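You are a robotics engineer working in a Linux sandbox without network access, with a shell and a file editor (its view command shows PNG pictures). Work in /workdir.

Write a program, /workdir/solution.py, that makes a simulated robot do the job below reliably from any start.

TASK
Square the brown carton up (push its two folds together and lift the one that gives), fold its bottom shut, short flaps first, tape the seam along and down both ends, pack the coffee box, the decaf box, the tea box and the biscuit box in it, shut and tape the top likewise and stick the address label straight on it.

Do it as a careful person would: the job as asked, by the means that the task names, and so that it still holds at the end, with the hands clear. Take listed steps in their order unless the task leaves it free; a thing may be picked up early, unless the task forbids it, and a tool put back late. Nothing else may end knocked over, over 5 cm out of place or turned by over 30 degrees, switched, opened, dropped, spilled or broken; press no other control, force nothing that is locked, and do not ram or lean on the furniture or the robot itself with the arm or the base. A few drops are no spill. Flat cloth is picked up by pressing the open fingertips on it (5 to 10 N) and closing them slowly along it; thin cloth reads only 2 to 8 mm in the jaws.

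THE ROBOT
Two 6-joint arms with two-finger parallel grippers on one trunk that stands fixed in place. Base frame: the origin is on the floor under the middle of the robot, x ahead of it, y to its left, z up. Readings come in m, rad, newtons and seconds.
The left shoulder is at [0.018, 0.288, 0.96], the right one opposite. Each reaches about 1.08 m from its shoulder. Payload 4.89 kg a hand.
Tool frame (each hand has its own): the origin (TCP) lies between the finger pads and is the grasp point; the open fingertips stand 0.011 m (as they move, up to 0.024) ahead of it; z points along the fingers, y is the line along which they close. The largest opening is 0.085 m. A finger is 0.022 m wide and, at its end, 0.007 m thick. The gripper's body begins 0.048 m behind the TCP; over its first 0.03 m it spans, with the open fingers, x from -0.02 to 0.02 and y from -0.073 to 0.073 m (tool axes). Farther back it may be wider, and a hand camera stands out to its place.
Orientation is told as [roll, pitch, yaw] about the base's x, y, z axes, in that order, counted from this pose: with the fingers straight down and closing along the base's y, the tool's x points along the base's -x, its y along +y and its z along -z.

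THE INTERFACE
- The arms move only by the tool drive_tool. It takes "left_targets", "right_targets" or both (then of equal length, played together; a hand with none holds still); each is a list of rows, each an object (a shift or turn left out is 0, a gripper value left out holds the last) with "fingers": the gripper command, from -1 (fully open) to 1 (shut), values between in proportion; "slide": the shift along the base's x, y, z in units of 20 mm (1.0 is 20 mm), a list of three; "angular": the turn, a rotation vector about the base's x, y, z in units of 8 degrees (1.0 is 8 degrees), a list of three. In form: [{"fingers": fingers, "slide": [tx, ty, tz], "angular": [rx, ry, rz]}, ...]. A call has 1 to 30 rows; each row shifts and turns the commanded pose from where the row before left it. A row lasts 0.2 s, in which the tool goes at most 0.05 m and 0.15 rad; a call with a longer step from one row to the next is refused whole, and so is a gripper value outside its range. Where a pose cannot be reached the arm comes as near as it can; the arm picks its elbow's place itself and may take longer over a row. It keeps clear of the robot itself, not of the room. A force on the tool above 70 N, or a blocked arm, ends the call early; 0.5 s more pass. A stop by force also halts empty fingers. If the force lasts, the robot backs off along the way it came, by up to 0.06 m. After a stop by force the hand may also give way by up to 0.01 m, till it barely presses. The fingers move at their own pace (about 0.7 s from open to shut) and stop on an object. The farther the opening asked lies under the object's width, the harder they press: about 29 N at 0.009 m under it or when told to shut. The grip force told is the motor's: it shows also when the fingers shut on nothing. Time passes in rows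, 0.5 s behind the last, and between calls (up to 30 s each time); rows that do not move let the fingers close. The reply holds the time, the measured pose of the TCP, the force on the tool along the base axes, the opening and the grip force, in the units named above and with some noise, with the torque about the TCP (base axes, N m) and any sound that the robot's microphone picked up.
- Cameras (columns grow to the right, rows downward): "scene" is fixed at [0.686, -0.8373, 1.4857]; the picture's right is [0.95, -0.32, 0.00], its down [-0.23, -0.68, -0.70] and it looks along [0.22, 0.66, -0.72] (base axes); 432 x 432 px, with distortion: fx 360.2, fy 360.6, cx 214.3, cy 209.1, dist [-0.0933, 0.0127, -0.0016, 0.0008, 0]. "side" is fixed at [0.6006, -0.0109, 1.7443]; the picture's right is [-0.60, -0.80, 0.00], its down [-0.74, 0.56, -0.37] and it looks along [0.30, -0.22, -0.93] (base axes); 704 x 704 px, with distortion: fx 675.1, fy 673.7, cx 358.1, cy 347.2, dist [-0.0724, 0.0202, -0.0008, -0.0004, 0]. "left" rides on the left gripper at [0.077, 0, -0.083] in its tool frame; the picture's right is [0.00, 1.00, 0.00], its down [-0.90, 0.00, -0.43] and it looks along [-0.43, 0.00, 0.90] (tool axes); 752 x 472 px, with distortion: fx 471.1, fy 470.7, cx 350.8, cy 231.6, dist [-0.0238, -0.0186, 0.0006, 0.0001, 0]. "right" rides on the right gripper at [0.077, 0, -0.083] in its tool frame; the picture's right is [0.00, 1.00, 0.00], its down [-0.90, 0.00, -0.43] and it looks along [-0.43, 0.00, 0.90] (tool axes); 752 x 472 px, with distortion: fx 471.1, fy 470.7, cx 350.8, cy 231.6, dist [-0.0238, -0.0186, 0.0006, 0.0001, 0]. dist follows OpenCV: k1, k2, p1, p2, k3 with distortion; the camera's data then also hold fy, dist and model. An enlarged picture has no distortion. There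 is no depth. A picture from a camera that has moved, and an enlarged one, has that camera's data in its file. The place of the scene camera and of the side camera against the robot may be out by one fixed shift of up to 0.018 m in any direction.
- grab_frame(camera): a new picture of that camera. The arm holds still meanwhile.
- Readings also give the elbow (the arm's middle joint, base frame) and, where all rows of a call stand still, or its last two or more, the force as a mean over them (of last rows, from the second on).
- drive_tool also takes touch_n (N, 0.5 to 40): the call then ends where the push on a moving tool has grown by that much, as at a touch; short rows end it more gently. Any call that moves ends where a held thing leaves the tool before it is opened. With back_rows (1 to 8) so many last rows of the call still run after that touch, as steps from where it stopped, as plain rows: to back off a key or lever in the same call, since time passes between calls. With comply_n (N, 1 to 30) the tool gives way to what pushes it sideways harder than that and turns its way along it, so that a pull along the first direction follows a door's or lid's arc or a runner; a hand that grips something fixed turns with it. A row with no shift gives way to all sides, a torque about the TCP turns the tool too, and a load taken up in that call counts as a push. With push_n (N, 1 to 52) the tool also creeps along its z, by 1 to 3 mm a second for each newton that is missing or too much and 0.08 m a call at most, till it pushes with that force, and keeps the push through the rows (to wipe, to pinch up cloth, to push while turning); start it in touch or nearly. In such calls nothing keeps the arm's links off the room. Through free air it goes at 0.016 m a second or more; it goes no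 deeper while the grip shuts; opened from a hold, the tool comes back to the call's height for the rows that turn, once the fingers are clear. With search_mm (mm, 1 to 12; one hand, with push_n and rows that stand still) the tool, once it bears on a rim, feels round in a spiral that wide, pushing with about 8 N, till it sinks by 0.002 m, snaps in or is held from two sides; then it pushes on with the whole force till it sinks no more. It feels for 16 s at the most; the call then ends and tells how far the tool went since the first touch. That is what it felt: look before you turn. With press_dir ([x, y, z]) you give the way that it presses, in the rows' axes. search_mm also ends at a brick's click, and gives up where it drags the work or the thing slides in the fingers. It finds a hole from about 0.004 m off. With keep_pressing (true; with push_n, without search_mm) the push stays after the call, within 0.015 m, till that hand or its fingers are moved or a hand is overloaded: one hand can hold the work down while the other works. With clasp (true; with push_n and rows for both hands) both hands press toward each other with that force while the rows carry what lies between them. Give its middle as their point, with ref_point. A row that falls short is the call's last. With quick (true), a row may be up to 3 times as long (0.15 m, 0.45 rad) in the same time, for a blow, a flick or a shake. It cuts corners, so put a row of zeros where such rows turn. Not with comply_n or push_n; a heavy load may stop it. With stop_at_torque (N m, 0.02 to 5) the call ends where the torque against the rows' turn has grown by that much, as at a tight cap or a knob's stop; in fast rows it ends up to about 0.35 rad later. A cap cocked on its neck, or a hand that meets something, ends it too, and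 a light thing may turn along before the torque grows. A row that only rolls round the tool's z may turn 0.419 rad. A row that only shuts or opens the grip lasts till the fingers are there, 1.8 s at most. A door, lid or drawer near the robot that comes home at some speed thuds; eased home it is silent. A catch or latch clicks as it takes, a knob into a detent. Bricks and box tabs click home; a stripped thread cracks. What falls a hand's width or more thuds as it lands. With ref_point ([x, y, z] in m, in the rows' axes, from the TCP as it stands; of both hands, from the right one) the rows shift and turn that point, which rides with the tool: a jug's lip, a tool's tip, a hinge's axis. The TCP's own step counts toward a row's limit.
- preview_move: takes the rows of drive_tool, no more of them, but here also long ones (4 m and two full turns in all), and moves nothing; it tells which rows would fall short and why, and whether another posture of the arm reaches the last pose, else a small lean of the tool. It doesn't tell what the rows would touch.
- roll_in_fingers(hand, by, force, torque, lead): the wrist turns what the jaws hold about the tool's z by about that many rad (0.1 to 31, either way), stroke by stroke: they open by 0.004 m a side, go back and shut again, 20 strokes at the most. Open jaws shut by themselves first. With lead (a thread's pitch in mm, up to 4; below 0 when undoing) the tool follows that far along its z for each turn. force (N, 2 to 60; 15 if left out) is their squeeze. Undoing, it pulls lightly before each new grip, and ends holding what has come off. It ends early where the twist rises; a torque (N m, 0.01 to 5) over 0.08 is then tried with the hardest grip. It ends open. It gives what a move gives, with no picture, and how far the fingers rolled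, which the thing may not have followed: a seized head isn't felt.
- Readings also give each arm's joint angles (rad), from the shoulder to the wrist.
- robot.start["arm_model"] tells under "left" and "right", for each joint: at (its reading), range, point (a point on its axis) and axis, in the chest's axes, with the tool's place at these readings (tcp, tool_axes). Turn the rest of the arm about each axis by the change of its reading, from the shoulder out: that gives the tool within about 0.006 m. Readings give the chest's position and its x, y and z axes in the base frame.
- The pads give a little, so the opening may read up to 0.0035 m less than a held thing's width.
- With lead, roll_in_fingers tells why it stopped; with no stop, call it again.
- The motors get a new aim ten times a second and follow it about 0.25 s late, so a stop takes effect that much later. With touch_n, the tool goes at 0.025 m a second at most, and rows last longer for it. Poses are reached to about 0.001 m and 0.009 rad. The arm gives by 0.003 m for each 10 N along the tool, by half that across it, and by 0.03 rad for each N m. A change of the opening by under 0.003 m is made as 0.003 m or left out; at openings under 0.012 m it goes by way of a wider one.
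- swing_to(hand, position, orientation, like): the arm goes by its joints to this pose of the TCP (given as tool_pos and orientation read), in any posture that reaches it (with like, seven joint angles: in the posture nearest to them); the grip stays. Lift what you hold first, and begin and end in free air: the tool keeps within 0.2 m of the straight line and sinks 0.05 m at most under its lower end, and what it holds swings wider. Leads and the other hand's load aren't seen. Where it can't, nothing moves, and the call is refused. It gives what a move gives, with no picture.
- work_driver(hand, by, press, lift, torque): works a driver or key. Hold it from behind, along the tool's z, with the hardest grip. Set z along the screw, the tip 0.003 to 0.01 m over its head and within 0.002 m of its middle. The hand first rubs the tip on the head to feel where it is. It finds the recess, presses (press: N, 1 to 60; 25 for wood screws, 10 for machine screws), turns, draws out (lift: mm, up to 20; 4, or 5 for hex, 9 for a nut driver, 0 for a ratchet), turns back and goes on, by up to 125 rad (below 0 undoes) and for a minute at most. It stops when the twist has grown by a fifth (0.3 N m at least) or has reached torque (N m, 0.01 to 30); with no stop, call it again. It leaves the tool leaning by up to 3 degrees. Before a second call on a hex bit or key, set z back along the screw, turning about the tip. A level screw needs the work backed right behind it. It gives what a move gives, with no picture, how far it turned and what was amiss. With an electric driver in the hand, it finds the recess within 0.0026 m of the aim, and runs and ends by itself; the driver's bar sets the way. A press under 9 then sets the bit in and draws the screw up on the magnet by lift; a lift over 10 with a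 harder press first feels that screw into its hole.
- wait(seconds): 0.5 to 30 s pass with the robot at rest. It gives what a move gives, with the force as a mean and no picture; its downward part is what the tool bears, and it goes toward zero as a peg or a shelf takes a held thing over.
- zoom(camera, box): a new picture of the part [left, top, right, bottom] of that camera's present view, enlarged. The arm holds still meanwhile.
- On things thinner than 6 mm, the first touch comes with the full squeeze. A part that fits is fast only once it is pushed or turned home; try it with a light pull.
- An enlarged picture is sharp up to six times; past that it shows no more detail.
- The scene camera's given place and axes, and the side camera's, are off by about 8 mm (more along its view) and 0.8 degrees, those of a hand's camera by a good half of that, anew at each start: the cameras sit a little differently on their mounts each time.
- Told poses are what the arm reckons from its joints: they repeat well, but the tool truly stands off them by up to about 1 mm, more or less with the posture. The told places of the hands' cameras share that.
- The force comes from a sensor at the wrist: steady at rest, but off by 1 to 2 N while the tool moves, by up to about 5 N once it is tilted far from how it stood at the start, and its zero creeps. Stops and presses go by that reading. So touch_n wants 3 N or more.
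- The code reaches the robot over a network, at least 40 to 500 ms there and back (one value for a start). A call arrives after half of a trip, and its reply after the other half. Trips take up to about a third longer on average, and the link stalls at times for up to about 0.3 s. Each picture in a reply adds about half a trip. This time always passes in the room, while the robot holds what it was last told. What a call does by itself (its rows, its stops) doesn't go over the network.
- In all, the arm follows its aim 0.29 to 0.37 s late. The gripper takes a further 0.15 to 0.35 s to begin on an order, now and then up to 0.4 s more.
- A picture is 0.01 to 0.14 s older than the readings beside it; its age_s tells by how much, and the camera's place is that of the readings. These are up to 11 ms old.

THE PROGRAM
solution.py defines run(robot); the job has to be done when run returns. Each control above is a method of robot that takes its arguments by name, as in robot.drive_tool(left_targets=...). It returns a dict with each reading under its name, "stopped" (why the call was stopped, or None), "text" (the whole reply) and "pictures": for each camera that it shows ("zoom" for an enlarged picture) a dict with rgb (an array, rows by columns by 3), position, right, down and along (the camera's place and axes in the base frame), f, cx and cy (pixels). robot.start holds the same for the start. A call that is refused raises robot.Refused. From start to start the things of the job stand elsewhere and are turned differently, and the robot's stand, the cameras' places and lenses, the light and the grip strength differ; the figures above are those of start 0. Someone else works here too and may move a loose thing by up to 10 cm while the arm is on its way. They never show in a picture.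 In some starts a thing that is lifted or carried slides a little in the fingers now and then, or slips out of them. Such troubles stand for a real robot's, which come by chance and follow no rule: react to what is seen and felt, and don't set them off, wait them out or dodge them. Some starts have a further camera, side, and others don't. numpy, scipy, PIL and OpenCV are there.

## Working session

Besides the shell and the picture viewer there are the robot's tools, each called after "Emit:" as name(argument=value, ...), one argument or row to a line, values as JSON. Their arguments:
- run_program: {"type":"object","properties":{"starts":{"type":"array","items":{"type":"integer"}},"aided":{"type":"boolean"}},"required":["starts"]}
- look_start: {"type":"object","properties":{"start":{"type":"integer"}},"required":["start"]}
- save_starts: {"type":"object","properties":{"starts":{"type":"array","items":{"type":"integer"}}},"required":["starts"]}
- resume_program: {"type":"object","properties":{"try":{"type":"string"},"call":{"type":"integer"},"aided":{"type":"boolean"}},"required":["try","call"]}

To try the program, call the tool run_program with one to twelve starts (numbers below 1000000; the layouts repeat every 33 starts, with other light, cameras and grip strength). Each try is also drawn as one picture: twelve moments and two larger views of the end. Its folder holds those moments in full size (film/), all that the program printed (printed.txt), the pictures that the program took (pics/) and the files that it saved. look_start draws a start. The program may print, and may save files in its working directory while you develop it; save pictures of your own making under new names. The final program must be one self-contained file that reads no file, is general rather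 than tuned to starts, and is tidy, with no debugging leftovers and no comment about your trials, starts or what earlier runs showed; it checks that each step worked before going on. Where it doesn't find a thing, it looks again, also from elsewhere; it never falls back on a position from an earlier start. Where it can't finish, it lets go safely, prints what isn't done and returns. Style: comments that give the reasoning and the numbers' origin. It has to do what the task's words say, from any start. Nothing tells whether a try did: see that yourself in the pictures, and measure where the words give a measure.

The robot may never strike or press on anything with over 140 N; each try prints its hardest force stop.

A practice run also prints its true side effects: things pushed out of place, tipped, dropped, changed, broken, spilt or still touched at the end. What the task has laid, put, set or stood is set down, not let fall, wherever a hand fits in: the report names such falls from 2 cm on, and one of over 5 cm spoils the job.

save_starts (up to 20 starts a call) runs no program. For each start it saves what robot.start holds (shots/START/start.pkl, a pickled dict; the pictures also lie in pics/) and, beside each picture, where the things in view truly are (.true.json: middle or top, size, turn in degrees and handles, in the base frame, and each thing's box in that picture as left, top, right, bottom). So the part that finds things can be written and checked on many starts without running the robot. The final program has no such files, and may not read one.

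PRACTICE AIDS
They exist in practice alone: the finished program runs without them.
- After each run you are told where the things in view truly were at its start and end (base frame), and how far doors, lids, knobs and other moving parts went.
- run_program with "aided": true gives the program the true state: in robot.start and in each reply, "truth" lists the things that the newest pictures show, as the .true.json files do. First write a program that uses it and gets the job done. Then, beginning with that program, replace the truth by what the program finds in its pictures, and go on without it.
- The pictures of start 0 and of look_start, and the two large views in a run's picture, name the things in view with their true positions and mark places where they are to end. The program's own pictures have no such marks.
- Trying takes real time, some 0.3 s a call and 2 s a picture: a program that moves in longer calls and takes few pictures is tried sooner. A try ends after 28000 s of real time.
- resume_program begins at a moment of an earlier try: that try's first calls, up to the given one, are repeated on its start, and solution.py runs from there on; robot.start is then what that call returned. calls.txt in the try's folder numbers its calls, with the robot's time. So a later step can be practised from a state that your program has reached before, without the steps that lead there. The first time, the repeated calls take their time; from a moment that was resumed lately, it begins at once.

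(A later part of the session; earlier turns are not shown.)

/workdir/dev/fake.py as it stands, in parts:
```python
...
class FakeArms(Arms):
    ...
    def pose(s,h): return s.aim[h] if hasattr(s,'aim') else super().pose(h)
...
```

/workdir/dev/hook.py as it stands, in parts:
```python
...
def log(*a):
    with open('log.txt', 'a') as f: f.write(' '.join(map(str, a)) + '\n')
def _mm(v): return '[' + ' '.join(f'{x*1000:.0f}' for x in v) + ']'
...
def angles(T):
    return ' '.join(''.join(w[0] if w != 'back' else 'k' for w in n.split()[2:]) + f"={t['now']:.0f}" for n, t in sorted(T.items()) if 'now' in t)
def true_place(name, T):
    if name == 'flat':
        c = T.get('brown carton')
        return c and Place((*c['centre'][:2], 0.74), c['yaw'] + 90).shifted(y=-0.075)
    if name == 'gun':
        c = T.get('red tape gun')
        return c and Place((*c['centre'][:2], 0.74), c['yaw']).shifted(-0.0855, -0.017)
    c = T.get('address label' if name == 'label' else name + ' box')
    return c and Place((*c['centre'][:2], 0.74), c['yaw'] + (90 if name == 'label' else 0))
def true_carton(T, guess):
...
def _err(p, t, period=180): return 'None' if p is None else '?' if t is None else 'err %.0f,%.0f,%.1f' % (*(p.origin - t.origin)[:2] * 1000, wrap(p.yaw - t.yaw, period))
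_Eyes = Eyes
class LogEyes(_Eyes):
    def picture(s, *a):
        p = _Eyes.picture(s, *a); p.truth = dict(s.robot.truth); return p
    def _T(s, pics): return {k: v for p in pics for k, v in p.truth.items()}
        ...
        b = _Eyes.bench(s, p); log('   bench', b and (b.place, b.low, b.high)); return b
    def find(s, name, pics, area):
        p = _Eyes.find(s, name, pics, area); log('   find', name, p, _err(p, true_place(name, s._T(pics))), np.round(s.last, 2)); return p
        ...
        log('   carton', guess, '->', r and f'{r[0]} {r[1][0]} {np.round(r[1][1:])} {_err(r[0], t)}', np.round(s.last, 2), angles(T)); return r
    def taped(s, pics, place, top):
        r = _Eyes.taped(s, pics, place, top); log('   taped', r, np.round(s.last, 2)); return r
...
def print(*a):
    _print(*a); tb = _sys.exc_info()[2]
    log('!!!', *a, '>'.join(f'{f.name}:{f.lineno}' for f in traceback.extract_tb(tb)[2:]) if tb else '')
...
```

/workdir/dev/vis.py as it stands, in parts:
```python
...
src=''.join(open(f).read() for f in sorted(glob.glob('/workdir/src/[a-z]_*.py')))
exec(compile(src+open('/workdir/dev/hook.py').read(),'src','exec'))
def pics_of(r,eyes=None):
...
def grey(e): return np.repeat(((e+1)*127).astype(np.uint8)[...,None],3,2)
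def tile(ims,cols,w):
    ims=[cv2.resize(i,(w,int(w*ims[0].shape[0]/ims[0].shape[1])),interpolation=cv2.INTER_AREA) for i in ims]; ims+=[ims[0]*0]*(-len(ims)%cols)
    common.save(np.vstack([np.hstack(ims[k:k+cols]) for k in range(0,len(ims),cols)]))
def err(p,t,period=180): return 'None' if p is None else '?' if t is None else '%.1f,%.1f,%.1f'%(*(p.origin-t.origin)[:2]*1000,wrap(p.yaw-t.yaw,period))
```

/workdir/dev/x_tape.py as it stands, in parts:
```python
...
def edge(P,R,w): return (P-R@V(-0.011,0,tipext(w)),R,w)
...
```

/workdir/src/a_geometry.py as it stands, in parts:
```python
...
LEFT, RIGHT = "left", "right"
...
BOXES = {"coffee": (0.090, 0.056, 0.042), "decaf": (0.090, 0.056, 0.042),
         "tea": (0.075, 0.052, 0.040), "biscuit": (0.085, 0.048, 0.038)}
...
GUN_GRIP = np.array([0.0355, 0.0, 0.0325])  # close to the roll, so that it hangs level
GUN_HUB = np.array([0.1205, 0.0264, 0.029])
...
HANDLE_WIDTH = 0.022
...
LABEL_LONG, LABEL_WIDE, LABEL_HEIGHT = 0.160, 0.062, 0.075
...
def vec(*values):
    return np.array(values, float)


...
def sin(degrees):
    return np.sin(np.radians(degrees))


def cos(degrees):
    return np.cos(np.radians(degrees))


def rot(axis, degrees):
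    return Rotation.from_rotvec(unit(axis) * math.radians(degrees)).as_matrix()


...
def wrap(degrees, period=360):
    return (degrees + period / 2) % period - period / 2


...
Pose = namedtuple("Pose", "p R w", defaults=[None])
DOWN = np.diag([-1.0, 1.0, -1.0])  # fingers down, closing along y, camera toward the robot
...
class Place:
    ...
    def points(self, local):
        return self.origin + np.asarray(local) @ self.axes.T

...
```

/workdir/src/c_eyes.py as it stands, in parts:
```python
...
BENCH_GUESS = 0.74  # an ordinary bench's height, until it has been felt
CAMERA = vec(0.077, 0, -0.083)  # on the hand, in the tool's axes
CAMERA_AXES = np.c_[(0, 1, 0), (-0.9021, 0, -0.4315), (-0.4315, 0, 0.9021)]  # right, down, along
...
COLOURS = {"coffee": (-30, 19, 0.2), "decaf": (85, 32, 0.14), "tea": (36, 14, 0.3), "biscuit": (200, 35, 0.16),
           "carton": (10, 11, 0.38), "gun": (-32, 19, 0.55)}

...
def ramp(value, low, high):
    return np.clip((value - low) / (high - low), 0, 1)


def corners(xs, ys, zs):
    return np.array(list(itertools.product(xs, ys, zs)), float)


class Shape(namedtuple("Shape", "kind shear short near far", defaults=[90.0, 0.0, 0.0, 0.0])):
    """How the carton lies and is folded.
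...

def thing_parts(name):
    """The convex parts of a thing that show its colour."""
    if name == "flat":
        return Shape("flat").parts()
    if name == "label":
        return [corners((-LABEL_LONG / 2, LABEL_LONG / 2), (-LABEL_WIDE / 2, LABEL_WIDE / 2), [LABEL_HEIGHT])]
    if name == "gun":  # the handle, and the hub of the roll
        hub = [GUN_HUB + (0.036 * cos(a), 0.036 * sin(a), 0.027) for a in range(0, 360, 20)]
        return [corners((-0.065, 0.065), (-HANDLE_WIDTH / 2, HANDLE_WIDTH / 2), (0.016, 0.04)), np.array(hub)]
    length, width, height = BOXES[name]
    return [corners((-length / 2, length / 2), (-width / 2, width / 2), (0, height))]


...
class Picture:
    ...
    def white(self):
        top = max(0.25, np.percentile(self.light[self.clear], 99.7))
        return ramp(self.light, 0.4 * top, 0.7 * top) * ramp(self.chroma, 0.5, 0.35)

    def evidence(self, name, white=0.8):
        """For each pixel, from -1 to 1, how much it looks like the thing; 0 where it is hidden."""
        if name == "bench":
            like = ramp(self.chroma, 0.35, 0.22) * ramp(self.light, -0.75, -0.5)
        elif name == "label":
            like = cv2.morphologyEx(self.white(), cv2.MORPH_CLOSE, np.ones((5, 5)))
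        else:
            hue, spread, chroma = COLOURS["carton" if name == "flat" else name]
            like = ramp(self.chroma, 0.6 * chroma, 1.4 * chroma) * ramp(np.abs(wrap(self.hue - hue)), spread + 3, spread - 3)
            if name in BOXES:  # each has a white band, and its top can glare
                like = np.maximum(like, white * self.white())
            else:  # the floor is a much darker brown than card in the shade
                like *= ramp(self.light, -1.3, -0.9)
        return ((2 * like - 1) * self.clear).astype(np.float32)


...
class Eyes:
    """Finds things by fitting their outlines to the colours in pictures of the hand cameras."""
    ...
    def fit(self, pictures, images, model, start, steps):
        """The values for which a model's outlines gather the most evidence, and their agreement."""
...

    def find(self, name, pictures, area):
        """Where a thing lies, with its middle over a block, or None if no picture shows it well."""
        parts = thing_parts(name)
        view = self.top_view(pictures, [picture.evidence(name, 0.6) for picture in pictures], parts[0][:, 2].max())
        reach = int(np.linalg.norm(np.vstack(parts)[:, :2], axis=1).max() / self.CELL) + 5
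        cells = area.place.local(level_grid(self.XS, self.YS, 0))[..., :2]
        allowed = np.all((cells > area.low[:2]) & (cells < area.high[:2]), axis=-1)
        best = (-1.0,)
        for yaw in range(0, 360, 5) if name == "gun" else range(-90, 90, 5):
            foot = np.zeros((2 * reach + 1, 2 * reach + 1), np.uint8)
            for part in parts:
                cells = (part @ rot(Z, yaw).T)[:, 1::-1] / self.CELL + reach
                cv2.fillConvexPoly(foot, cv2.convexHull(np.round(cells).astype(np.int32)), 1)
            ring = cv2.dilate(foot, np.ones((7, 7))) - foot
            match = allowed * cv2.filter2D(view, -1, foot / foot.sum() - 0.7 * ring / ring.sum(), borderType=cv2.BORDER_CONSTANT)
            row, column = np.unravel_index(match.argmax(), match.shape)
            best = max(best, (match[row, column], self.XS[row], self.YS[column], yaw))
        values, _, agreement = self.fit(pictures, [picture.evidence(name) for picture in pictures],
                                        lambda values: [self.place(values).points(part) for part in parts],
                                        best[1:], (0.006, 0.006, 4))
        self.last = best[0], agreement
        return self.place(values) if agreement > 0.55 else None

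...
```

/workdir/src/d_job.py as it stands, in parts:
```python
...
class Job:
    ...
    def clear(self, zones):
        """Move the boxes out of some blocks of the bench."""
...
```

View /workdir/m.png

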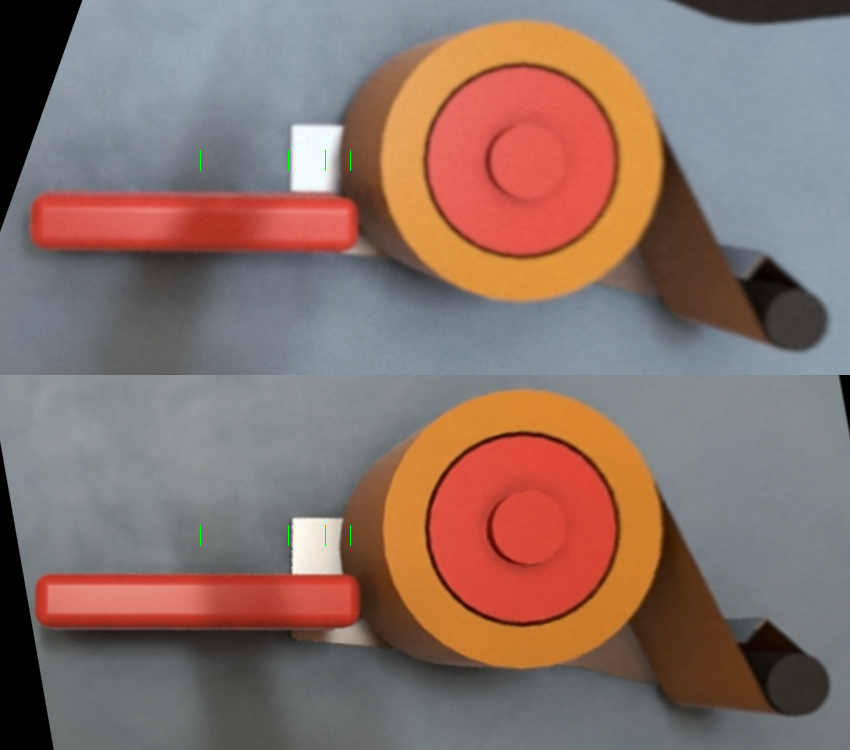

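```bash
cd /workdir; grep -E "find |carton \(|bench|!!!|take_box>grip|set_down>feel" runs/041_start62/log.txt | cut -c1-200 | head -50; echo; grep -E "find |!!!" runs/041_start51/log.txt | cut -c1-170 | head -40
```

```text
=== step 0 find the things at call 0 cpu 1 real 0
   bench ((0.680 0.000 0.0), array([ 0.   , -0.892, -0.04 ]), array([0.8  , 0.316, 0.   ]))
   find flat (0.835 -0.383 -3.0) err -1,-4,1.0 [0.93 0.62]
   find gun None None [0.54 0.48]
   find label (1.040 0.054 21.1) err -0,-1,0.1 [1.3 0.8]
   find coffee (0.860 0.052 -14.9) err -0,0,0.1 [1.04 0.91]
   find decaf (0.751 0.169 49.9) err 1,-1,-0.1 [1.12 0.86]
   find tea (0.875 -0.061 -54.5) err 1,0,3.5 [1.01 0.76]
   find biscuit (0.764 -0.087 -58.9) err 1,-1,0.1 [1.05 0.74]
   bench ((0.680 0.000 0.0), array([ 0.   , -0.892, -0.04 ]), array([0.8  , 0.316, 0.   ]))
   find flat (0.835 -0.383 -3.2) err -0,-3,0.8 [0.82 0.56]
   find gun (0.884 -0.701 18.2) ? [0.55 0.96]
   find label (1.039 0.054 21.6) err -1,-1,0.6 [1.29 0.8 ]
   find coffee (0.860 0.052 -14.6) err -0,-0,0.4 [1.06 0.91]
   find decaf (0.750 0.169 50.4) err 0,-1,0.4 [1.15 0.86]
   find tea (0.875 -0.061 -55.0) err 1,0,3.0 [0.97 0.77]
   find biscuit (0.764 -0.087 -58.8) err 1,-1,0.2 [1.03 0.74]
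   find coffee (0.860 0.052 -15.0) err 0,-0,0.0 [1.33 0.93]
[26] t70 take_box>grip:329 L[849 55 780]e[0 0 0]F[0 0 -0]w55.3
[29] t79 set_down>feel:334 L[908 188 780]e[0 -0 -50]F[-0 0 0]w55.3 >> TOUCH
   find tea (0.875 -0.063 -58.1) err 1,-2,-0.1 [1.18 0.91]
[37] t100 take_box>grip:329 R[869 -53 779]e[0 -0 0]F[0 0 1]w51.1
[41] t116 set_down>feel:334 R[860 -635 779]e[0 -1 -50]F[0 -0 0]w51.1 >> stopped in row 16 (right hand): the force on the tool change
   find biscuit (0.764 -0.088 -59.0) err 1,-2,0.0 [0.82 0.72]
[48] t133 take_box>grip:329 L[758 -77 777]e[0 1 0]F[-0 0 1]w46.8
!!! Could not square the carton: no room for the biscuit box. square:1195>bring_flat:1116>clear:1059>move_box:1021>park_box:1027>parking:1016
!!! Could not let go: no room for the biscuit box. park_box:1027>parking:1016
   find decaf (0.751 0.172 50.1) err 1,2,0.1 [1.28 0.91]
[57] t162 take_box>grip:329 R[743 163 779]e[-0 0 -0]F[-0 -0 1]w55.3
[61] t179 set_down>feel:334 R[743 -622 780]e[0 -0 -50]F[-0 0 1]w55.3 >> stopped in row 16 (right hand): the force on the tool change
   carton (0.835 -0.383 -3.2) -> (0.836 -0.380 -3.5) flat [90.  0.  0.  0.] err 0,-1,0.5 0.98 kbf=0 ktf=0 kw=178 fbf=0 ftf=0 lbf=0 ltf=0 lw=2 rbf=-0 rtf=-0 rw=2
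!!! Could not square the carton: the left hand has lost what it carried. square:1195>bring_flat:1129>travel:853>follow:306>_send:399
   carton (0.836 -0.380 -3.5) -> (0.837 -0.380 -3.2) flat [90.  0.  0.  0.] err 1,-1,0.8 0.82 kbf=0 ktf=0 kw=178 fbf=0 ftf=0 lbf=0 ltf=0 lw=2 rbf=-0 rtf=-0 rw=2
   carton (0.792 -0.142 17.0) -> (0.794 -0.149 15.4) flat [90.  0.  0.  0.] err -0,-1,0.4 0.69 kbf=0 ktf=0 kw=178 fbf=0 ftf=0 lbf=0 ltf=0 lw=2 rbf=-0 rtf=-0 rw=2
   carton (0.780 -0.099 15.4) -> (0.779 -0.095 14.6) tube [60.  0.  0.  0.] err -1,0,-0.4 0.66 kbf=0 ktf=0 kw=120 fbf=0 ftf=0 lbf=0 ltf=0 lw=60 rbf=-0 rtf=-0 rw=60
   carton (0.779 -0.095 14.6) -> (0.779 -0.096 14.1) tube [60.  0.  0.  0.] err -1,-1,-0.9 0.76 kbf=0 ktf=0 kw=120 lbf=0 ltf=0 lw=60 rbf=-0 rtf=-0 rw=60
   carton (0.770 -0.070 17.0) -> (0.771 -0.071 18.5) inverted [74.  0. 29.  0.] err 0,1,0.5 0.78 kbf=-1 ktf=-0 kw=104 fbf=0 ftf=2 lbf=0 ltf=0 lw=76 rbf=1 rtf=-0 rw=76
   carton (0.771 -0.071 18.5) -> (0.771 -0.071 18.5) inverted [75.  0. 59.  0.] err 0,1,0.5 0.78 kbf=-1 kw=104 fbf=0 lbf=0 ltf=0 lw=76 rbf=1 rtf=-0 rw=76
   carton (0.771 -0.071 18.5) -> None 0.5 kbf=45 ktf=1 kw=95 fbf=0 ftf=1 lbf=0 ltf=0 lw=85 rbf=-2 rtf=-0 rw=85
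   carton (0.771 -0.071 18.5) -> None 0.47 kbf=45 ktf=1 kw=95 fbf=0 ftf=1 lbf=0 ltf=0 lw=85 rbf=-2 rtf=-0 rw=85
!!! Could not shut and tape the bottom: the carton does not look as it should. <lambda>:1556>seal:1440>fold:1306>settle:1239>see_carton:940
   carton (0.771 -0.071 18.5) -> None 0.51 kbf=45 kw=95 fbf=0 ftf=1 lbf=0 ltf=0 lw=85 rbf=-2 rw=85
   carton (0.771 -0.071 18.5) -> None 0.48 kbf=45 kw=95 fbf=0 ftf=1 lbf=0 ltf=0 lw=85 rbf=-2 rtf=-0 rw=85
!!! Could not shut and tape the bottom: the carton does not look as it should. <lambda>:1556>seal:1440>fold:1306>settle:1239>see_carton:940
   carton (0.771 -0.071 18.5) -> None 0.5 kbf=45 kw=95 fbf=0 ftf=1 lbf=0 ltf=0 lw=85 rbf=-2 rw=85
   carton (0.771 -0.071 18.5) -> None 0.48 kbf=45 kw=95 fbf=0 ftf=1 lbf=0 ltf=0 lw=85 rbf=-2 rtf=-0 rw=85
!!! Could not shut and tape the bottom: the carton does not look as it should. <lambda>:1556>seal:1440>fold:1306>settle:1239>see_carton:940
   carton (0.771 -0.071 18.5) -> None 0.51 kbf=45 kw=95 fbf=0 ftf=1 lbf=0 ltf=0 lw=85 rbf=-2 rw=85
   carton (0.771 -0.071 18.5) -> None 0.48 kbf=45 kw=95 fbf=0 ftf=1 lbf=0 ltf=0 lw=85 rbf=-2 rtf=-0 rw=85
!!! Could not shut and tape the bottom: the carton does not look as it should. <lambda>:1556>seal:1440>fold:1306>settle:1239>see_carton:940

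=== step 0 find the things at call 0 cpu 1 real 0
   find flat (0.842 -0.208 27.8) err 2,-1,0.8 [1.46 0.96]
   find gun (0.671 -0.519 345.0) err 2,-1,1.0 [1.22 0.97]
   find label (0.919 0.111 -1.9) err 1,2,0.1 [1.32 0.86]
   find coffee None None [1.01 0.46]
   find decaf (0.639 0.265 -8.0) err -1,2,0.0 [1.06 0.93]
   find tea (0.699 0.079 -82.8) err 1,1,-0.8 [1.24 0.83]
   find biscuit (0.808 0.159 -80.9) err 1,1,1.1 [0.95 0.69]
   find flat (0.842 -0.208 27.8) err 2,-1,0.8 [1.46 0.96]
   find gun (0.671 -0.519 344.8) err 2,-1,0.8 [1.32 0.97]
   find label (0.919 0.111 -1.8) err 1,2,0.2 [1.31 0.86]
   find coffee (0.806 -0.536 -95.0) err 208,-553,-50.0 [0.98 0.58]
   find decaf (0.639 0.265 -8.0) err -1,2,0.0 [1.07 0.9 ]
   find tea (0.699 0.079 -82.6) err 1,1,-0.6 [1.23 0.83]
   find biscuit (0.809 0.160 -83.2) err 2,2,-1.2 [0.96 0.69]
   find tea (0.699 0.079 -82.0) err 1,1,0.0 [1.   0.78]
!!! Could not square the carton: the left hand has lost what it carried. square:1195>bring_flat:1116>clear:1059>move_box:1020>take_box:991>shift:326>go:323>follow:306>_se
!!! Could not square the carton: the carton has not opened. square:1198
!!! Could not square the carton: the carton has not opened. square:1198
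!!! Could not square the carton: the carton has not opened. square:1198
!!! Not done: square the carton; stand it on its top flaps; shut and tape the bottom; lay it on its side; stand it upright; pack the boxes; shut and tape the top; stick t
```

```bash
cd /workdir; cat > dev/t2.py <<'E'
exec(open('/workdir/dev/vis.py').read())
ims=[]
P=pics_of('041_start62'); ks=list(P); print([(n,p.where[:10]) for n,p in P.items()])
ims+=[P[ks[4]].rgb,P[ks[5]].rgb]
for n in ks[-4:-2]: ims+=[P[n].rgb,grey(P[n].evidence('carton'))]
tile(ims,2,700)
E
python3 dev/t2.py
```

```text
[(2, 'survey>loo'), (4, 'survey>loo'), (6, 'survey>loo'), (9, 'survey>loo'), (12, 'overview>l'), (14, 'overview>l'), (16, 'overview>l'), (18, 'overview>l'), (23, 'move_box>t'), (34, 'move_box>t'), (45, 'move_box>t'), (54, 'move_box>t'), (65, 'see_carton'), (67, 'see_carton'), (74, 'see_carton'), (76, 'see_carton'), (86, 'see_carton'), (88, 'see_carton'), (104, 'see_carton'), (106, 'see_carton'), (108, 'see_carton'), (110, 'see_carton'), (119, 'see_carton'), (121, 'see_carton'), (123, 'see_carton'), (125, 'see_carton'), (132, 'see_carton'), (134, 'see_carton'), (136, 'see_carton'), (139, 'see_carton'), (143, 'see_carton'), (145, 'see_carton'), (147, 'see_carton'), (150, 'see_carton'), (154, 'see_carton'), (156, 'see_carton'), (158, 'see_carton'), (161, 'see_carton'), (165, 'see_carton'), (167, 'see_carton'), (169, 'see_carton'), (172, 'see_carton')]
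```

View /workdir/m.png

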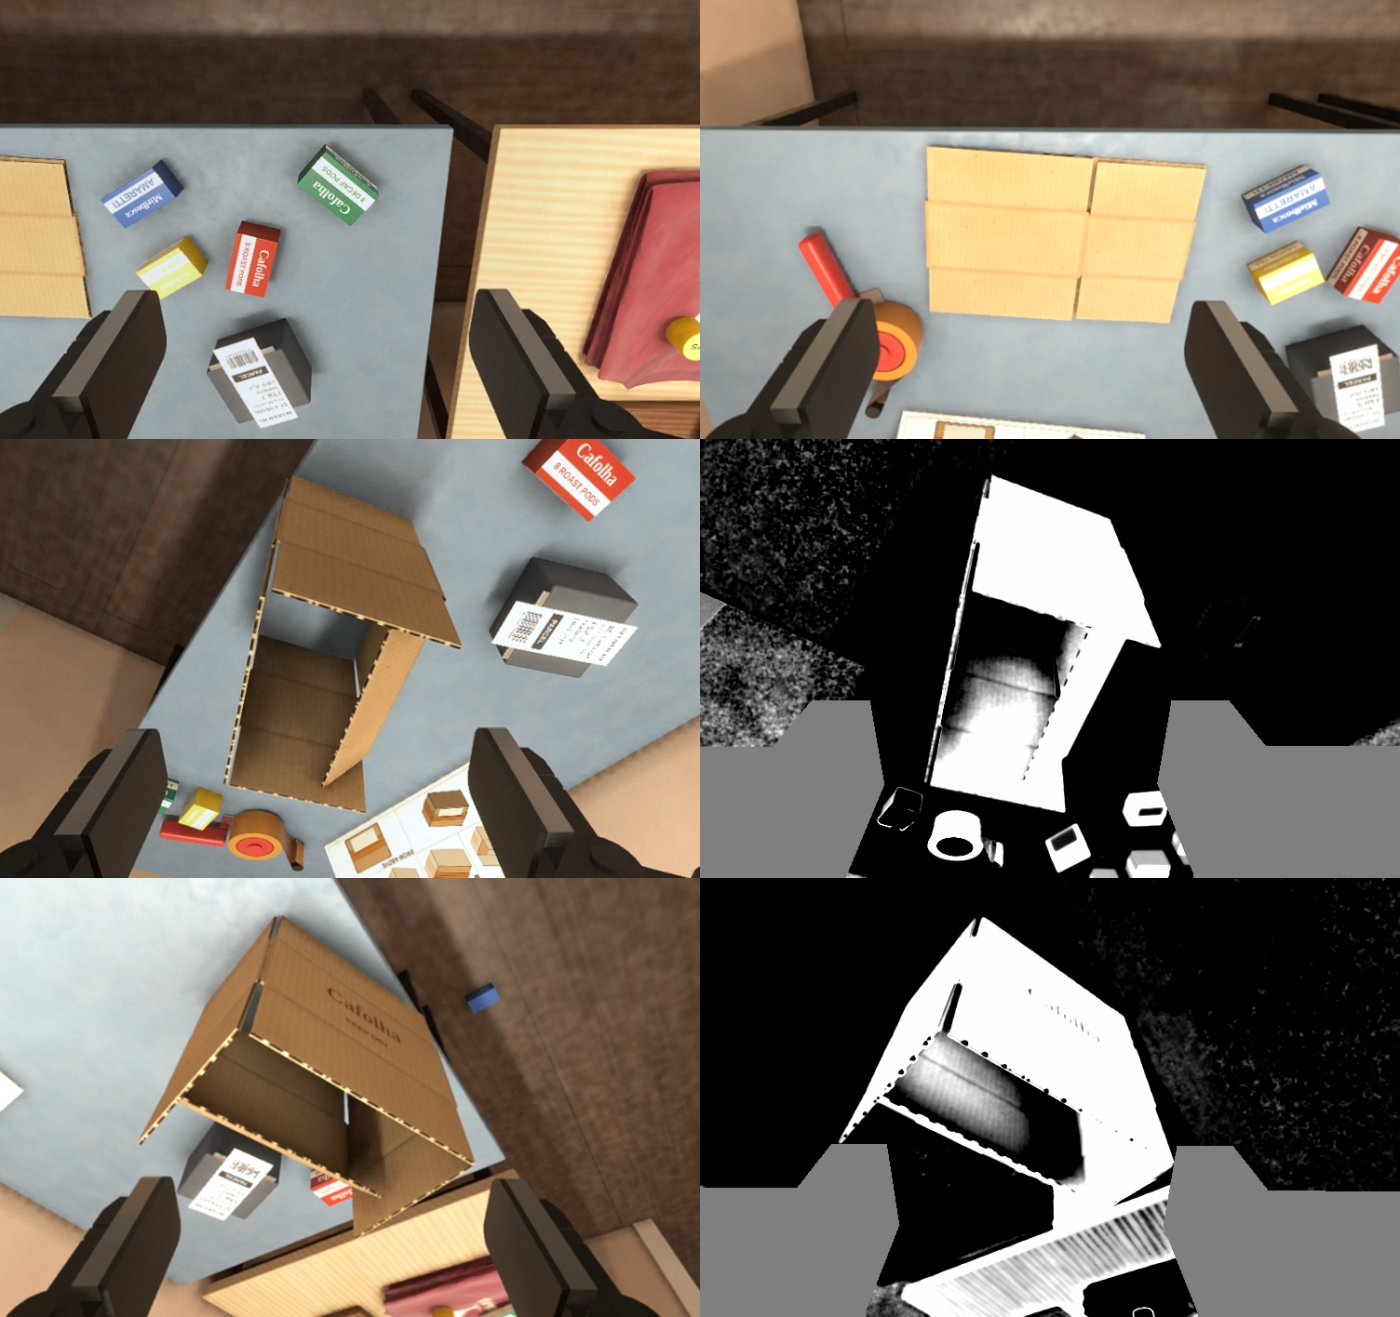

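```bash
cd /workdir; cp -r src src_v1; python3 - <<'E'
p='/workdir/src/c_eyes.py'; s=open(p).read()
def rep(a,b):
    global s
    assert s.count(a)==1,(s.count(a),a); s=s.replace(a,b)
rep('''"carton": (10, 11, 0.38), "gun": (-32, 19, 0.55)}''','''"carton": (10, 11, 0.38), "gun": (-32, 19, 0.55), "gun and tape": (-15, 35, 1.15)}''')
rep('''def thing_parts(name):
    """The convex parts of a thing that show its colour."""
    if name == "flat":
        return Shape("flat").parts()
    if name == "label":
        return [corners((-LABEL_LONG / 2, LABEL_LONG / 2), (-LABEL_WIDE / 2, LABEL_WIDE / 2), [LABEL_HEIGHT])]
    if name == "gun":  # the handle, and the hub of the roll
        hub = [GUN_HUB + (0.036 * cos(a), 0.036 * sin(a), 0.027) for a in range(0, 360, 20)]
        return [corners((-0.065, 0.065), (-HANDLE_WIDTH / 2, HANDLE_WIDTH / 2), (0.016, 0.04)), np.array(hub)]
    length, width, height = BOXES[name]
    return [corners((-length / 2, length / 2), (-width / 2, width / 2), (0, height))]
''','''def box_parts(size, base=0.0):
    length, width, height = size
    return [corners((-length / 2, length / 2), (-width / 2, width / 2), (base, base + height))]


def wheel(middle, radius, zs):
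    return np.array([middle + (radius * cos(a), radius * sin(a), z) for a in range(0, 360, 20) for z in zs])


HANDLE = corners((-0.065, 0.063), (-HANDLE_WIDTH / 2, HANDLE_WIDTH / 2), (0.015, 0.043))
# The convex parts of each thing that show its colour; of the gun, the red handle and hub.
PARTS = {"gun": [HANDLE, wheel(GUN_HUB, 0.036, [0.027])], "carton": Shape("flat").parts(),
         "label": box_parts((LABEL_LONG, LABEL_WIDE, 0), LABEL_HEIGHT), **{name: box_parts(BOXES[name]) for name in BOXES}}
''')
rep('''    def evidence(self, name, white=0.8):
        """For each pixel, from -1 to 1, how much it looks like the thing; 0 where it is hidden."""
''','''    def beyond(self, point):
        """The pixels that look past a line along y, such as the bench's edge."""
        a, b, c = np.cross(point - self.position, Y) @ self.axes @ np.linalg.inv(self.lens)
        rows, columns = np.indices(self.clear.shape)
        return a * columns + b * rows + c > 0

    def evidence(self, name, white=0.8, edge=None):
        """For each pixel, from -1 to 1, how much it looks like the thing; 0 where it is hidden."""
''')
rep('''            hue, spread, chroma = COLOURS["carton" if name == "flat" else name]
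            like = ramp(self.chroma, 0.6 * chroma, 1.4 * chroma) * ramp(np.abs(wrap(self.hue - hue)), spread + 3, spread - 3)
            if name in BOXES:  # each has a white band, and its top can glare
                like = np.maximum(like, white * self.white())
            else:  # the floor is a much darker brown than card in the shade
                like *= ramp(self.light, -1.3, -0.9)
''','''            hue, spread, chroma = COLOURS[name]
            if name == "carton":  # card looks yellower where its red is overexposed, and in deep shade
                spread = spread + 20 * np.maximum(ramp(self.rgb[..., 0], 235, 250), ramp(self.light, -0.9, -1.5)) * (self.hue > hue)
            like = ramp(self.chroma, 0.6 * chroma, 1.4 * chroma) * ramp(np.abs(wrap(self.hue - hue)), spread + 3, spread - 3)
            if name in BOXES:  # each has a white band, and its top can glare
                like = np.maximum(like, white * self.white())
            else:  # the floor is as dark a brown as the carton's inside, but only shows before the bench's edge
                like *= np.maximum(ramp(self.light, -1.3, -0.9), 0 if edge is None else self.beyond(edge))
''')
rep('''    def find(self, name, pictures, area):
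        """Where a thing lies, with its middle over a block, or None if no picture shows it well."""
        parts = thing_parts(name)
''','''    def find(self, name, pictures, area, parts=None):
        """Where a thing lies, with its middle over a block, and how well the pictures agree with that."""
        parts = parts or PARTS[name]
''')
a=s.index('        best = (-1.0,)\n'); b=s.index('    def taped(')
s=s[:a]+'''        yaws, matches = range(0, 360, 5) if name == "gun" else range(-90, 90, 5), []
        for yaw in yaws:
            foot = np.zeros((2 * reach + 1, 2 * reach + 1), np.uint8)
            for part in parts:
                cells = (part @ rot(Z, yaw).T)[:, 1::-1] / self.CELL + reach
                cv2.fillConvexPoly(foot, cv2.convexHull(np.round(cells).astype(np.int32)), 1)
            ring = cv2.dilate(foot, np.ones((7, 7))) - foot
            matches.append(cv2.filter2D(view, -1, foot / foot.sum() - 0.7 * ring / ring.sum(), borderType=cv2.BORDER_CONSTANT))
        match, best_yaw = allowed * np.max(matches, axis=0), np.argmax(matches, axis=0)
        images, fits = [picture.evidence(name) for picture in pictures], []
        for _ in range(3):  # from above, the gun's hub can pass for the red box: try the runners-up too
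            row, column = np.unravel_index(match.argmax(), match.shape)
            values, _, agreement = self.fit(pictures, images, lambda values: [self.place(values).points(part) for part in parts],
                                            (self.XS[row], self.YS[column], yaws[best_yaw[row, column]]), (0.006, 0.006, 4))
            fits.append((self.place(values), agreement))
            cv2.circle(match, (int(column), int(row)), 12, 0, -1)
            if agreement > 0.8 or match.max() < 0.4:
                break
        return max(fits, key=lambda fit: fit[1])

    def carton(self, pictures, edge, guess, shapes):
        """The place and shape that fit best, starting from a guess and some shapes, or None."""
        images, fits = [picture.evidence("carton", edge=edge) for picture in pictures], []
        for shape in shapes:
            shear = [shape.shear] if shape.kind in ("tube", "inverted") and shape.near < 90 else []

            def sheared(values):
                return shape._replace(shear=float(np.clip(values[3], 20, 135))) if shear else shape

            values, total, agreement = self.fit(
                pictures, images, lambda values: [self.place(values).points(part) for part in sheared(values).parts()],
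                (*guess.origin[:2], guess.yaw, *shear), (0.012, 0.012, 4, 12)[:3 + len(shear)])
            fits.append((total, agreement, self.place(values), sheared(values)))
        _, agreement, place, shape = max(fits, key=lambda fit: fit[0])
        self.last = agreement
        return (place, shape) if agreement > SEEN else None

    def gun_grasp(self, picture, pose):
        """How a hand at a pose holds the gun, as its pose in the gun's axes, or None."""
        def grasp(values):
            return Pose(GUN_GRIP + (values[0], 0, values[1]), rot(Y, -values[2]) @ DOWN, 0.0)

        def fitted(name, parts, start, steps):
            return self.fit([picture], [picture.evidence(name)], lambda values: [
                (part - grasp(values).p) @ grasp(values).R @ pose.R.T + pose.p for part in parts], start, steps)

        # The roll and the handle together give the droop, and the handle's end the slide along it.
        values, _, agreement = max((fitted("gun and tape", [HANDLE, wheel(GUN_HUB, 0.056, (-0.024, 0.024))], (0, 0, droop), (0, 0.004, 4))
                                    for droop in (0, 12, 24)), key=lambda fit: fit[1])
        values = fitted("gun", [HANDLE], values, (0.004, 0, 0))[0]
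        self.last = values * (1000, 1000, 1), agreement
        return grasp(values) if agreement > SEEN else None

'''+s[b:]
rep('''CAMERA = vec(0.077''','''SEEN = 0.55  # a thing counts as seen from this agreement on; wrong fits stay below it, right ones reach 0.7 to 0.95
CAMERA = vec(0.077''')
open(p,'w').write(s)
E
python3 - <<'E'
p='/workdir/dev/hook.py'; s=open(p).read()
a=s.index("    def find(s, name, pics, area):"); b=s.index("    def taped(s")
s=s[:a]+'''    def find(s, name, pics, area, parts=None):
        p, ag = _Eyes.find(s, name, pics, area, parts); log('   find', name, p, _err(p, true_place(name, s._T(pics))), round(ag, 2), '' if parts is None else _mm(parts[0].max(0) * (2, 2, 1))); return p, ag
    def carton(s, pics, edge, guess, shapes):
        T = s._T(pics); r = _Eyes.carton(s, pics, edge, guess, shapes); t = true_carton(T, guess)
        log('   carton', guess, '->', r and f'{r[0]} {r[1][0]} {np.round(r[1][1:])} {_err(r[0], t)}', np.round(s.last, 2), angles(T)); return r
    def gun_grasp(s, pic, pose):
        r = _Eyes.gun_grasp(s, pic, pose); log('   gun_grasp', r is not None, s.last); return r
'''+s[b:]
s=s.replace("if name == 'flat':","if name == 'carton':")
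open(p,'w').write(s)
E
cat > dev/t_cart.py <<'E'
exec(open('/workdir/dev/vis.py').read())
from multiprocessing import Pool
def one(r):
    P=pics_of(r); ks=list(P); out=[]; k=0
    while k<len(ks)-1:
        a,b=P[ks[k]],P[ks[k+1]]; k+=1
        if not (a.where[:5] in('see_c','taped') and a.hand==LEFT and b.hand==RIGHT): continue
        J=b.st['job']; T={**a.truth,**b.truth}; sh=J['shape']; t=true_carton(T,J['carton'])
        if t is None: continue
        ang={''.join(w[0] if w!='back' else 'k' for w in n.split()[2:]):v['now'] for n,v in T.items() if 'now' in v}
        if sh.kind in('inverted','upright'):
            e='b' if sh.kind=='inverted' else 't'
            fl=[ang.get(x+e+'f') for x in 'fk']; known=[x for x in fl if x is not None] or [0]
            q=lambda x:0 if x<20 else 48 if x<70 else 90
            n,f=[q(known[0] if x is None else x) for x in fl]
            shapes=[sh._replace(near=x,far=y,short=88 if min(n,f) else 0,shear=90 if n==90 else 80 if e=='b' else 90) for x,y in {(n,f),(f,n)}]
        else: shapes=[sh]
        E=Eyes(None); res=E.carton([a,b],J['bench'].place.origin,J['carton'],shapes)
        out.append(f"{sh.kind[:3]}{shapes[0].near:.0f}:{E.last:.2f}:{err(res and res[0],t)}")
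    return r+' '+' '.join(out)
if __name__=='__main__':
    with Pool(2) as p:
        for o in p.imap(one,sys.argv[1:]): print(o,flush=True)
E
python3 dev/t_cart.py 039 041_start10 041_start51 041_start62 041_start73
```

```text
Traceback (most recent call last):
  File "/workdir/dev/t_cart.py", line 23, in <module>
    for o in p.imap(one,sys.argv[1:]): print(o,flush=True)
                                       ~~~~~^^^^^^^^^^^^^^
TypeError: print() got an unexpected keyword argument 'flush'
```

```bash
cd /workdir; sed -i 's/^def err(p,t/print=_print\ndef err(p,t/' dev/vis.py; rm -f log.txt; python3 dev/t_cart.py 039 041_start10 041_start51 041_start62 041_start73
```

```text
039 fla0:0.97:-0.1,-0.3,0.5 fla0:0.98:0.0,0.8,0.0 tub0:0.97:-0.1,1.4,-0.1 inv0:0.89:1.7,2.2,0.0 inv48:0.94:1.7,1.0,-0.1 inv90:0.96:1.3,1.4,-0.2 upr0:0.97:0.3,1.9,0.0 upr0:0.87:0.7,1.5,0.2 upr48:0.93:-0.3,2.2,0.5 upr90:0.96:0.0,1.4,0.2 upr90:0.96:-0.3,1.4,0.6
041_start10 fla0:0.98:-0.3,-1.2,0.1 fla0:0.97:0.1,-0.8,0.9 tub0:0.93:-0.7,-1.8,-0.6 tub0:0.93:-0.3,-1.8,-1.0 inv0:0.89:1.9,-2.1,0.2 inv0:0.87:0.4,0.1,0.5 inv48:0.88:0.4,-0.4,0.5 inv90:0.92:1.0,-0.1,0.0 inv90:0.88:0.0,0.6,-0.5 inv90:0.92:0.0,-1.2,-0.2 lyi0:0.88:-1.3,-1.4,0.0 lyi0:0.88:-1.3,-1.4,-0.5 upr0:0.92:0.5,-2.3,0.4 upr0:0.90:0.9,-2.0,0.4 upr0:0.83:1.2,-2.0,0.4 upr48:0.91:1.7,-2.7,0.5 upr90:0.90:0.3,0.6,-0.1 upr90:0.93:-1.6,-0.2,-0.6
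041_start51 fla0:0.96:1.5,-0.5,0.8 fla0:0.97:0.5,-0.2,1.0 fla0:0.98:0.5,-0.5,1.0 fla0:0.97:0.5,-0.5,0.8 fla0:0.98:0.5,-1.3,0.9 fla0:0.97:0.5,-0.2,0.9 fla0:0.98:0.5,-0.5,1.0
041_start62 fla0:0.97:0.4,-0.6,0.5 fla0:0.96:0.8,-0.6,0.8 fla0:0.98:-0.2,-0.8,1.2 tub0:0.95:-1.0,0.5,-0.4 tub0:0.95:-1.0,1.2,0.1 inv0:0.83:0.3,1.8,0.2 inv0:0.84:0.3,1.4,0.0 inv0:0.85:1.0,-0.9,0.1 inv0:0.91:-0.1,-2.0,0.8 inv0:0.85:0.6,-1.6,0.0 inv0:0.91:0.2,-1.6,0.5 inv0:0.86:0.6,-0.5,0.0 inv0:0.91:1.0,-2.0,0.5 inv0:0.86:0.6,-0.9,0.0 inv0:0.91:1.0,-1.2,0.5
041_start73 fla0:0.98:0.9,-1.0,0.8 fla0:0.98:0.9,-1.0,1.0 fla0:0.97:-0.2,-1.0,0.5 tub0:0.91:-1.0,-1.3,-0.5 tub0:0.92:-1.0,-0.9,-0.5 inv0:0.85:0.4,-0.2,0.1 inv0:0.83:0.8,-1.3,0.1 inv48:0.94:1.0,-1.4,0.4 inv48:0.77:-4.7,10.1,-1.1 inv48:0.91:1.3,-1.1,0.9 inv48:0.92:-0.1,-0.2,0.4 inv48:0.76:-4.9,10.6,-1.5 inv48:0.92:0.4,-0.2,0.4
```

```bash
cd /workdir; cat > dev/t_cart2.py <<'E'
exec(open('/workdir/dev/vis.py').read())
from multiprocessing import Pool
def one(r):
    P=pics_of(r); ks=list(P); out=[]; k=0
    while k<len(ks)-1:
        a,b=P[ks[k]],P[ks[k+1]]; k+=1
        if not (a.where[:5] in('see_c',) and a.hand==LEFT and b.hand==RIGHT): continue
        J=b.st['job']; T={**a.truth,**b.truth}; sh=J['shape']
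        if sh.kind not in('inverted','upright'): continue
        ang={''.join(w[0] if w!='back' else 'k' for w in n.split()[2:]):v['now'] for n,v in T.items() if 'now' in v}
        e='b' if sh.kind=='inverted' else 't'; res=[]
        for x,y in ((0,0),(48,0),(0,48),(48,48),(90,90)):
            E=Eyes(None); E.carton([a,b],J['bench'].place.origin,J['carton'],[sh._replace(near=x,far=y,short=88 if x else 0,shear=90 if x==90 or e=='t' else 80)]); res.append(round(E.last,2))
        out.append(f"{sh.kind[:3]} f{ang.get('f'+e+'f',-9):.0f} k{ang.get('k'+e+'f',-9):.0f} {res}")
    return r+'\n'+'\n'.join(out[:7])
if __name__=='__main__':
    with Pool(2) as p:
        for o in p.imap(one,sys.argv[1:]): print(o,flush=True)
E
python3 dev/t_cart2.py 039 041_start10 041_start62 041_start73
```

```text
039
inv f0 k-0 [0.89, 0.74, 0.62, 0.5, 0.39]
inv f45 k44 [0.72, 0.77, 0.85, 0.94, 0.89]
inv f90 k90 [0.68, 0.74, 0.81, 0.91, 0.96]
upr f0 k1 [0.97, 0.81, 0.74, 0.55, 0.59]
upr f0 k1 [0.87, 0.68, 0.63, 0.4, 0.45]
upr f41 k44 [0.69, 0.75, 0.83, 0.93, 0.88]
upr f90 k90 [0.68, 0.76, 0.81, 0.92, 0.96]
041_start10
inv f0 k-0 [0.89, 0.73, 0.64, 0.46, 0.42]
inv f0 k-0 [0.87, 0.71, 0.65, 0.44, 0.4]
inv f44 k43 [0.71, 0.73, 0.83, 0.88, 0.84]
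inv f90 k90 [0.69, 0.74, 0.82, 0.87, 0.92]
inv f90 k90 [0.7, 0.73, 0.82, 0.86, 0.92]
upr f-0 k1 [0.92, 0.78, 0.7, 0.55, 0.49]
upr f-0 k1 [0.9, 0.76, 0.69, 0.52, 0.57]
041_start62
inv f0 k-1 [0.83, 0.72, 0.59, 0.44, 0.36]
inv f0 k-1 [0.84, 0.71, 0.52, 0.44, 0.34]
inv f0 k45 [0.72, 0.58, 0.85, 0.67, 0.72]
inv f0 k45 [0.75, 0.62, 0.91, 0.59, 0.64]
inv f0 k45 [0.72, 0.57, 0.85, 0.66, 0.72]
inv f0 k45 [0.74, 0.62, 0.91, 0.62, 0.63]
inv f0 k45 [0.72, 0.57, 0.86, 0.66, 0.73]
041_start73
inv f0 k-0 [0.85, 0.7, 0.62, 0.46, 0.38]
inv f0 k-0 [0.83, 0.68, 0.62, 0.43, 0.39]
inv f46 k43 [0.68, 0.76, 0.82, 0.94, 0.87]
inv f53 k53 [0.67, 0.74, 0.81, 0.91, 0.85]
inv f53 k53 [0.66, 0.74, 0.81, 0.92, 0.85]
inv f52 k53 [0.67, 0.74, 0.81, 0.92, 0.86]
```

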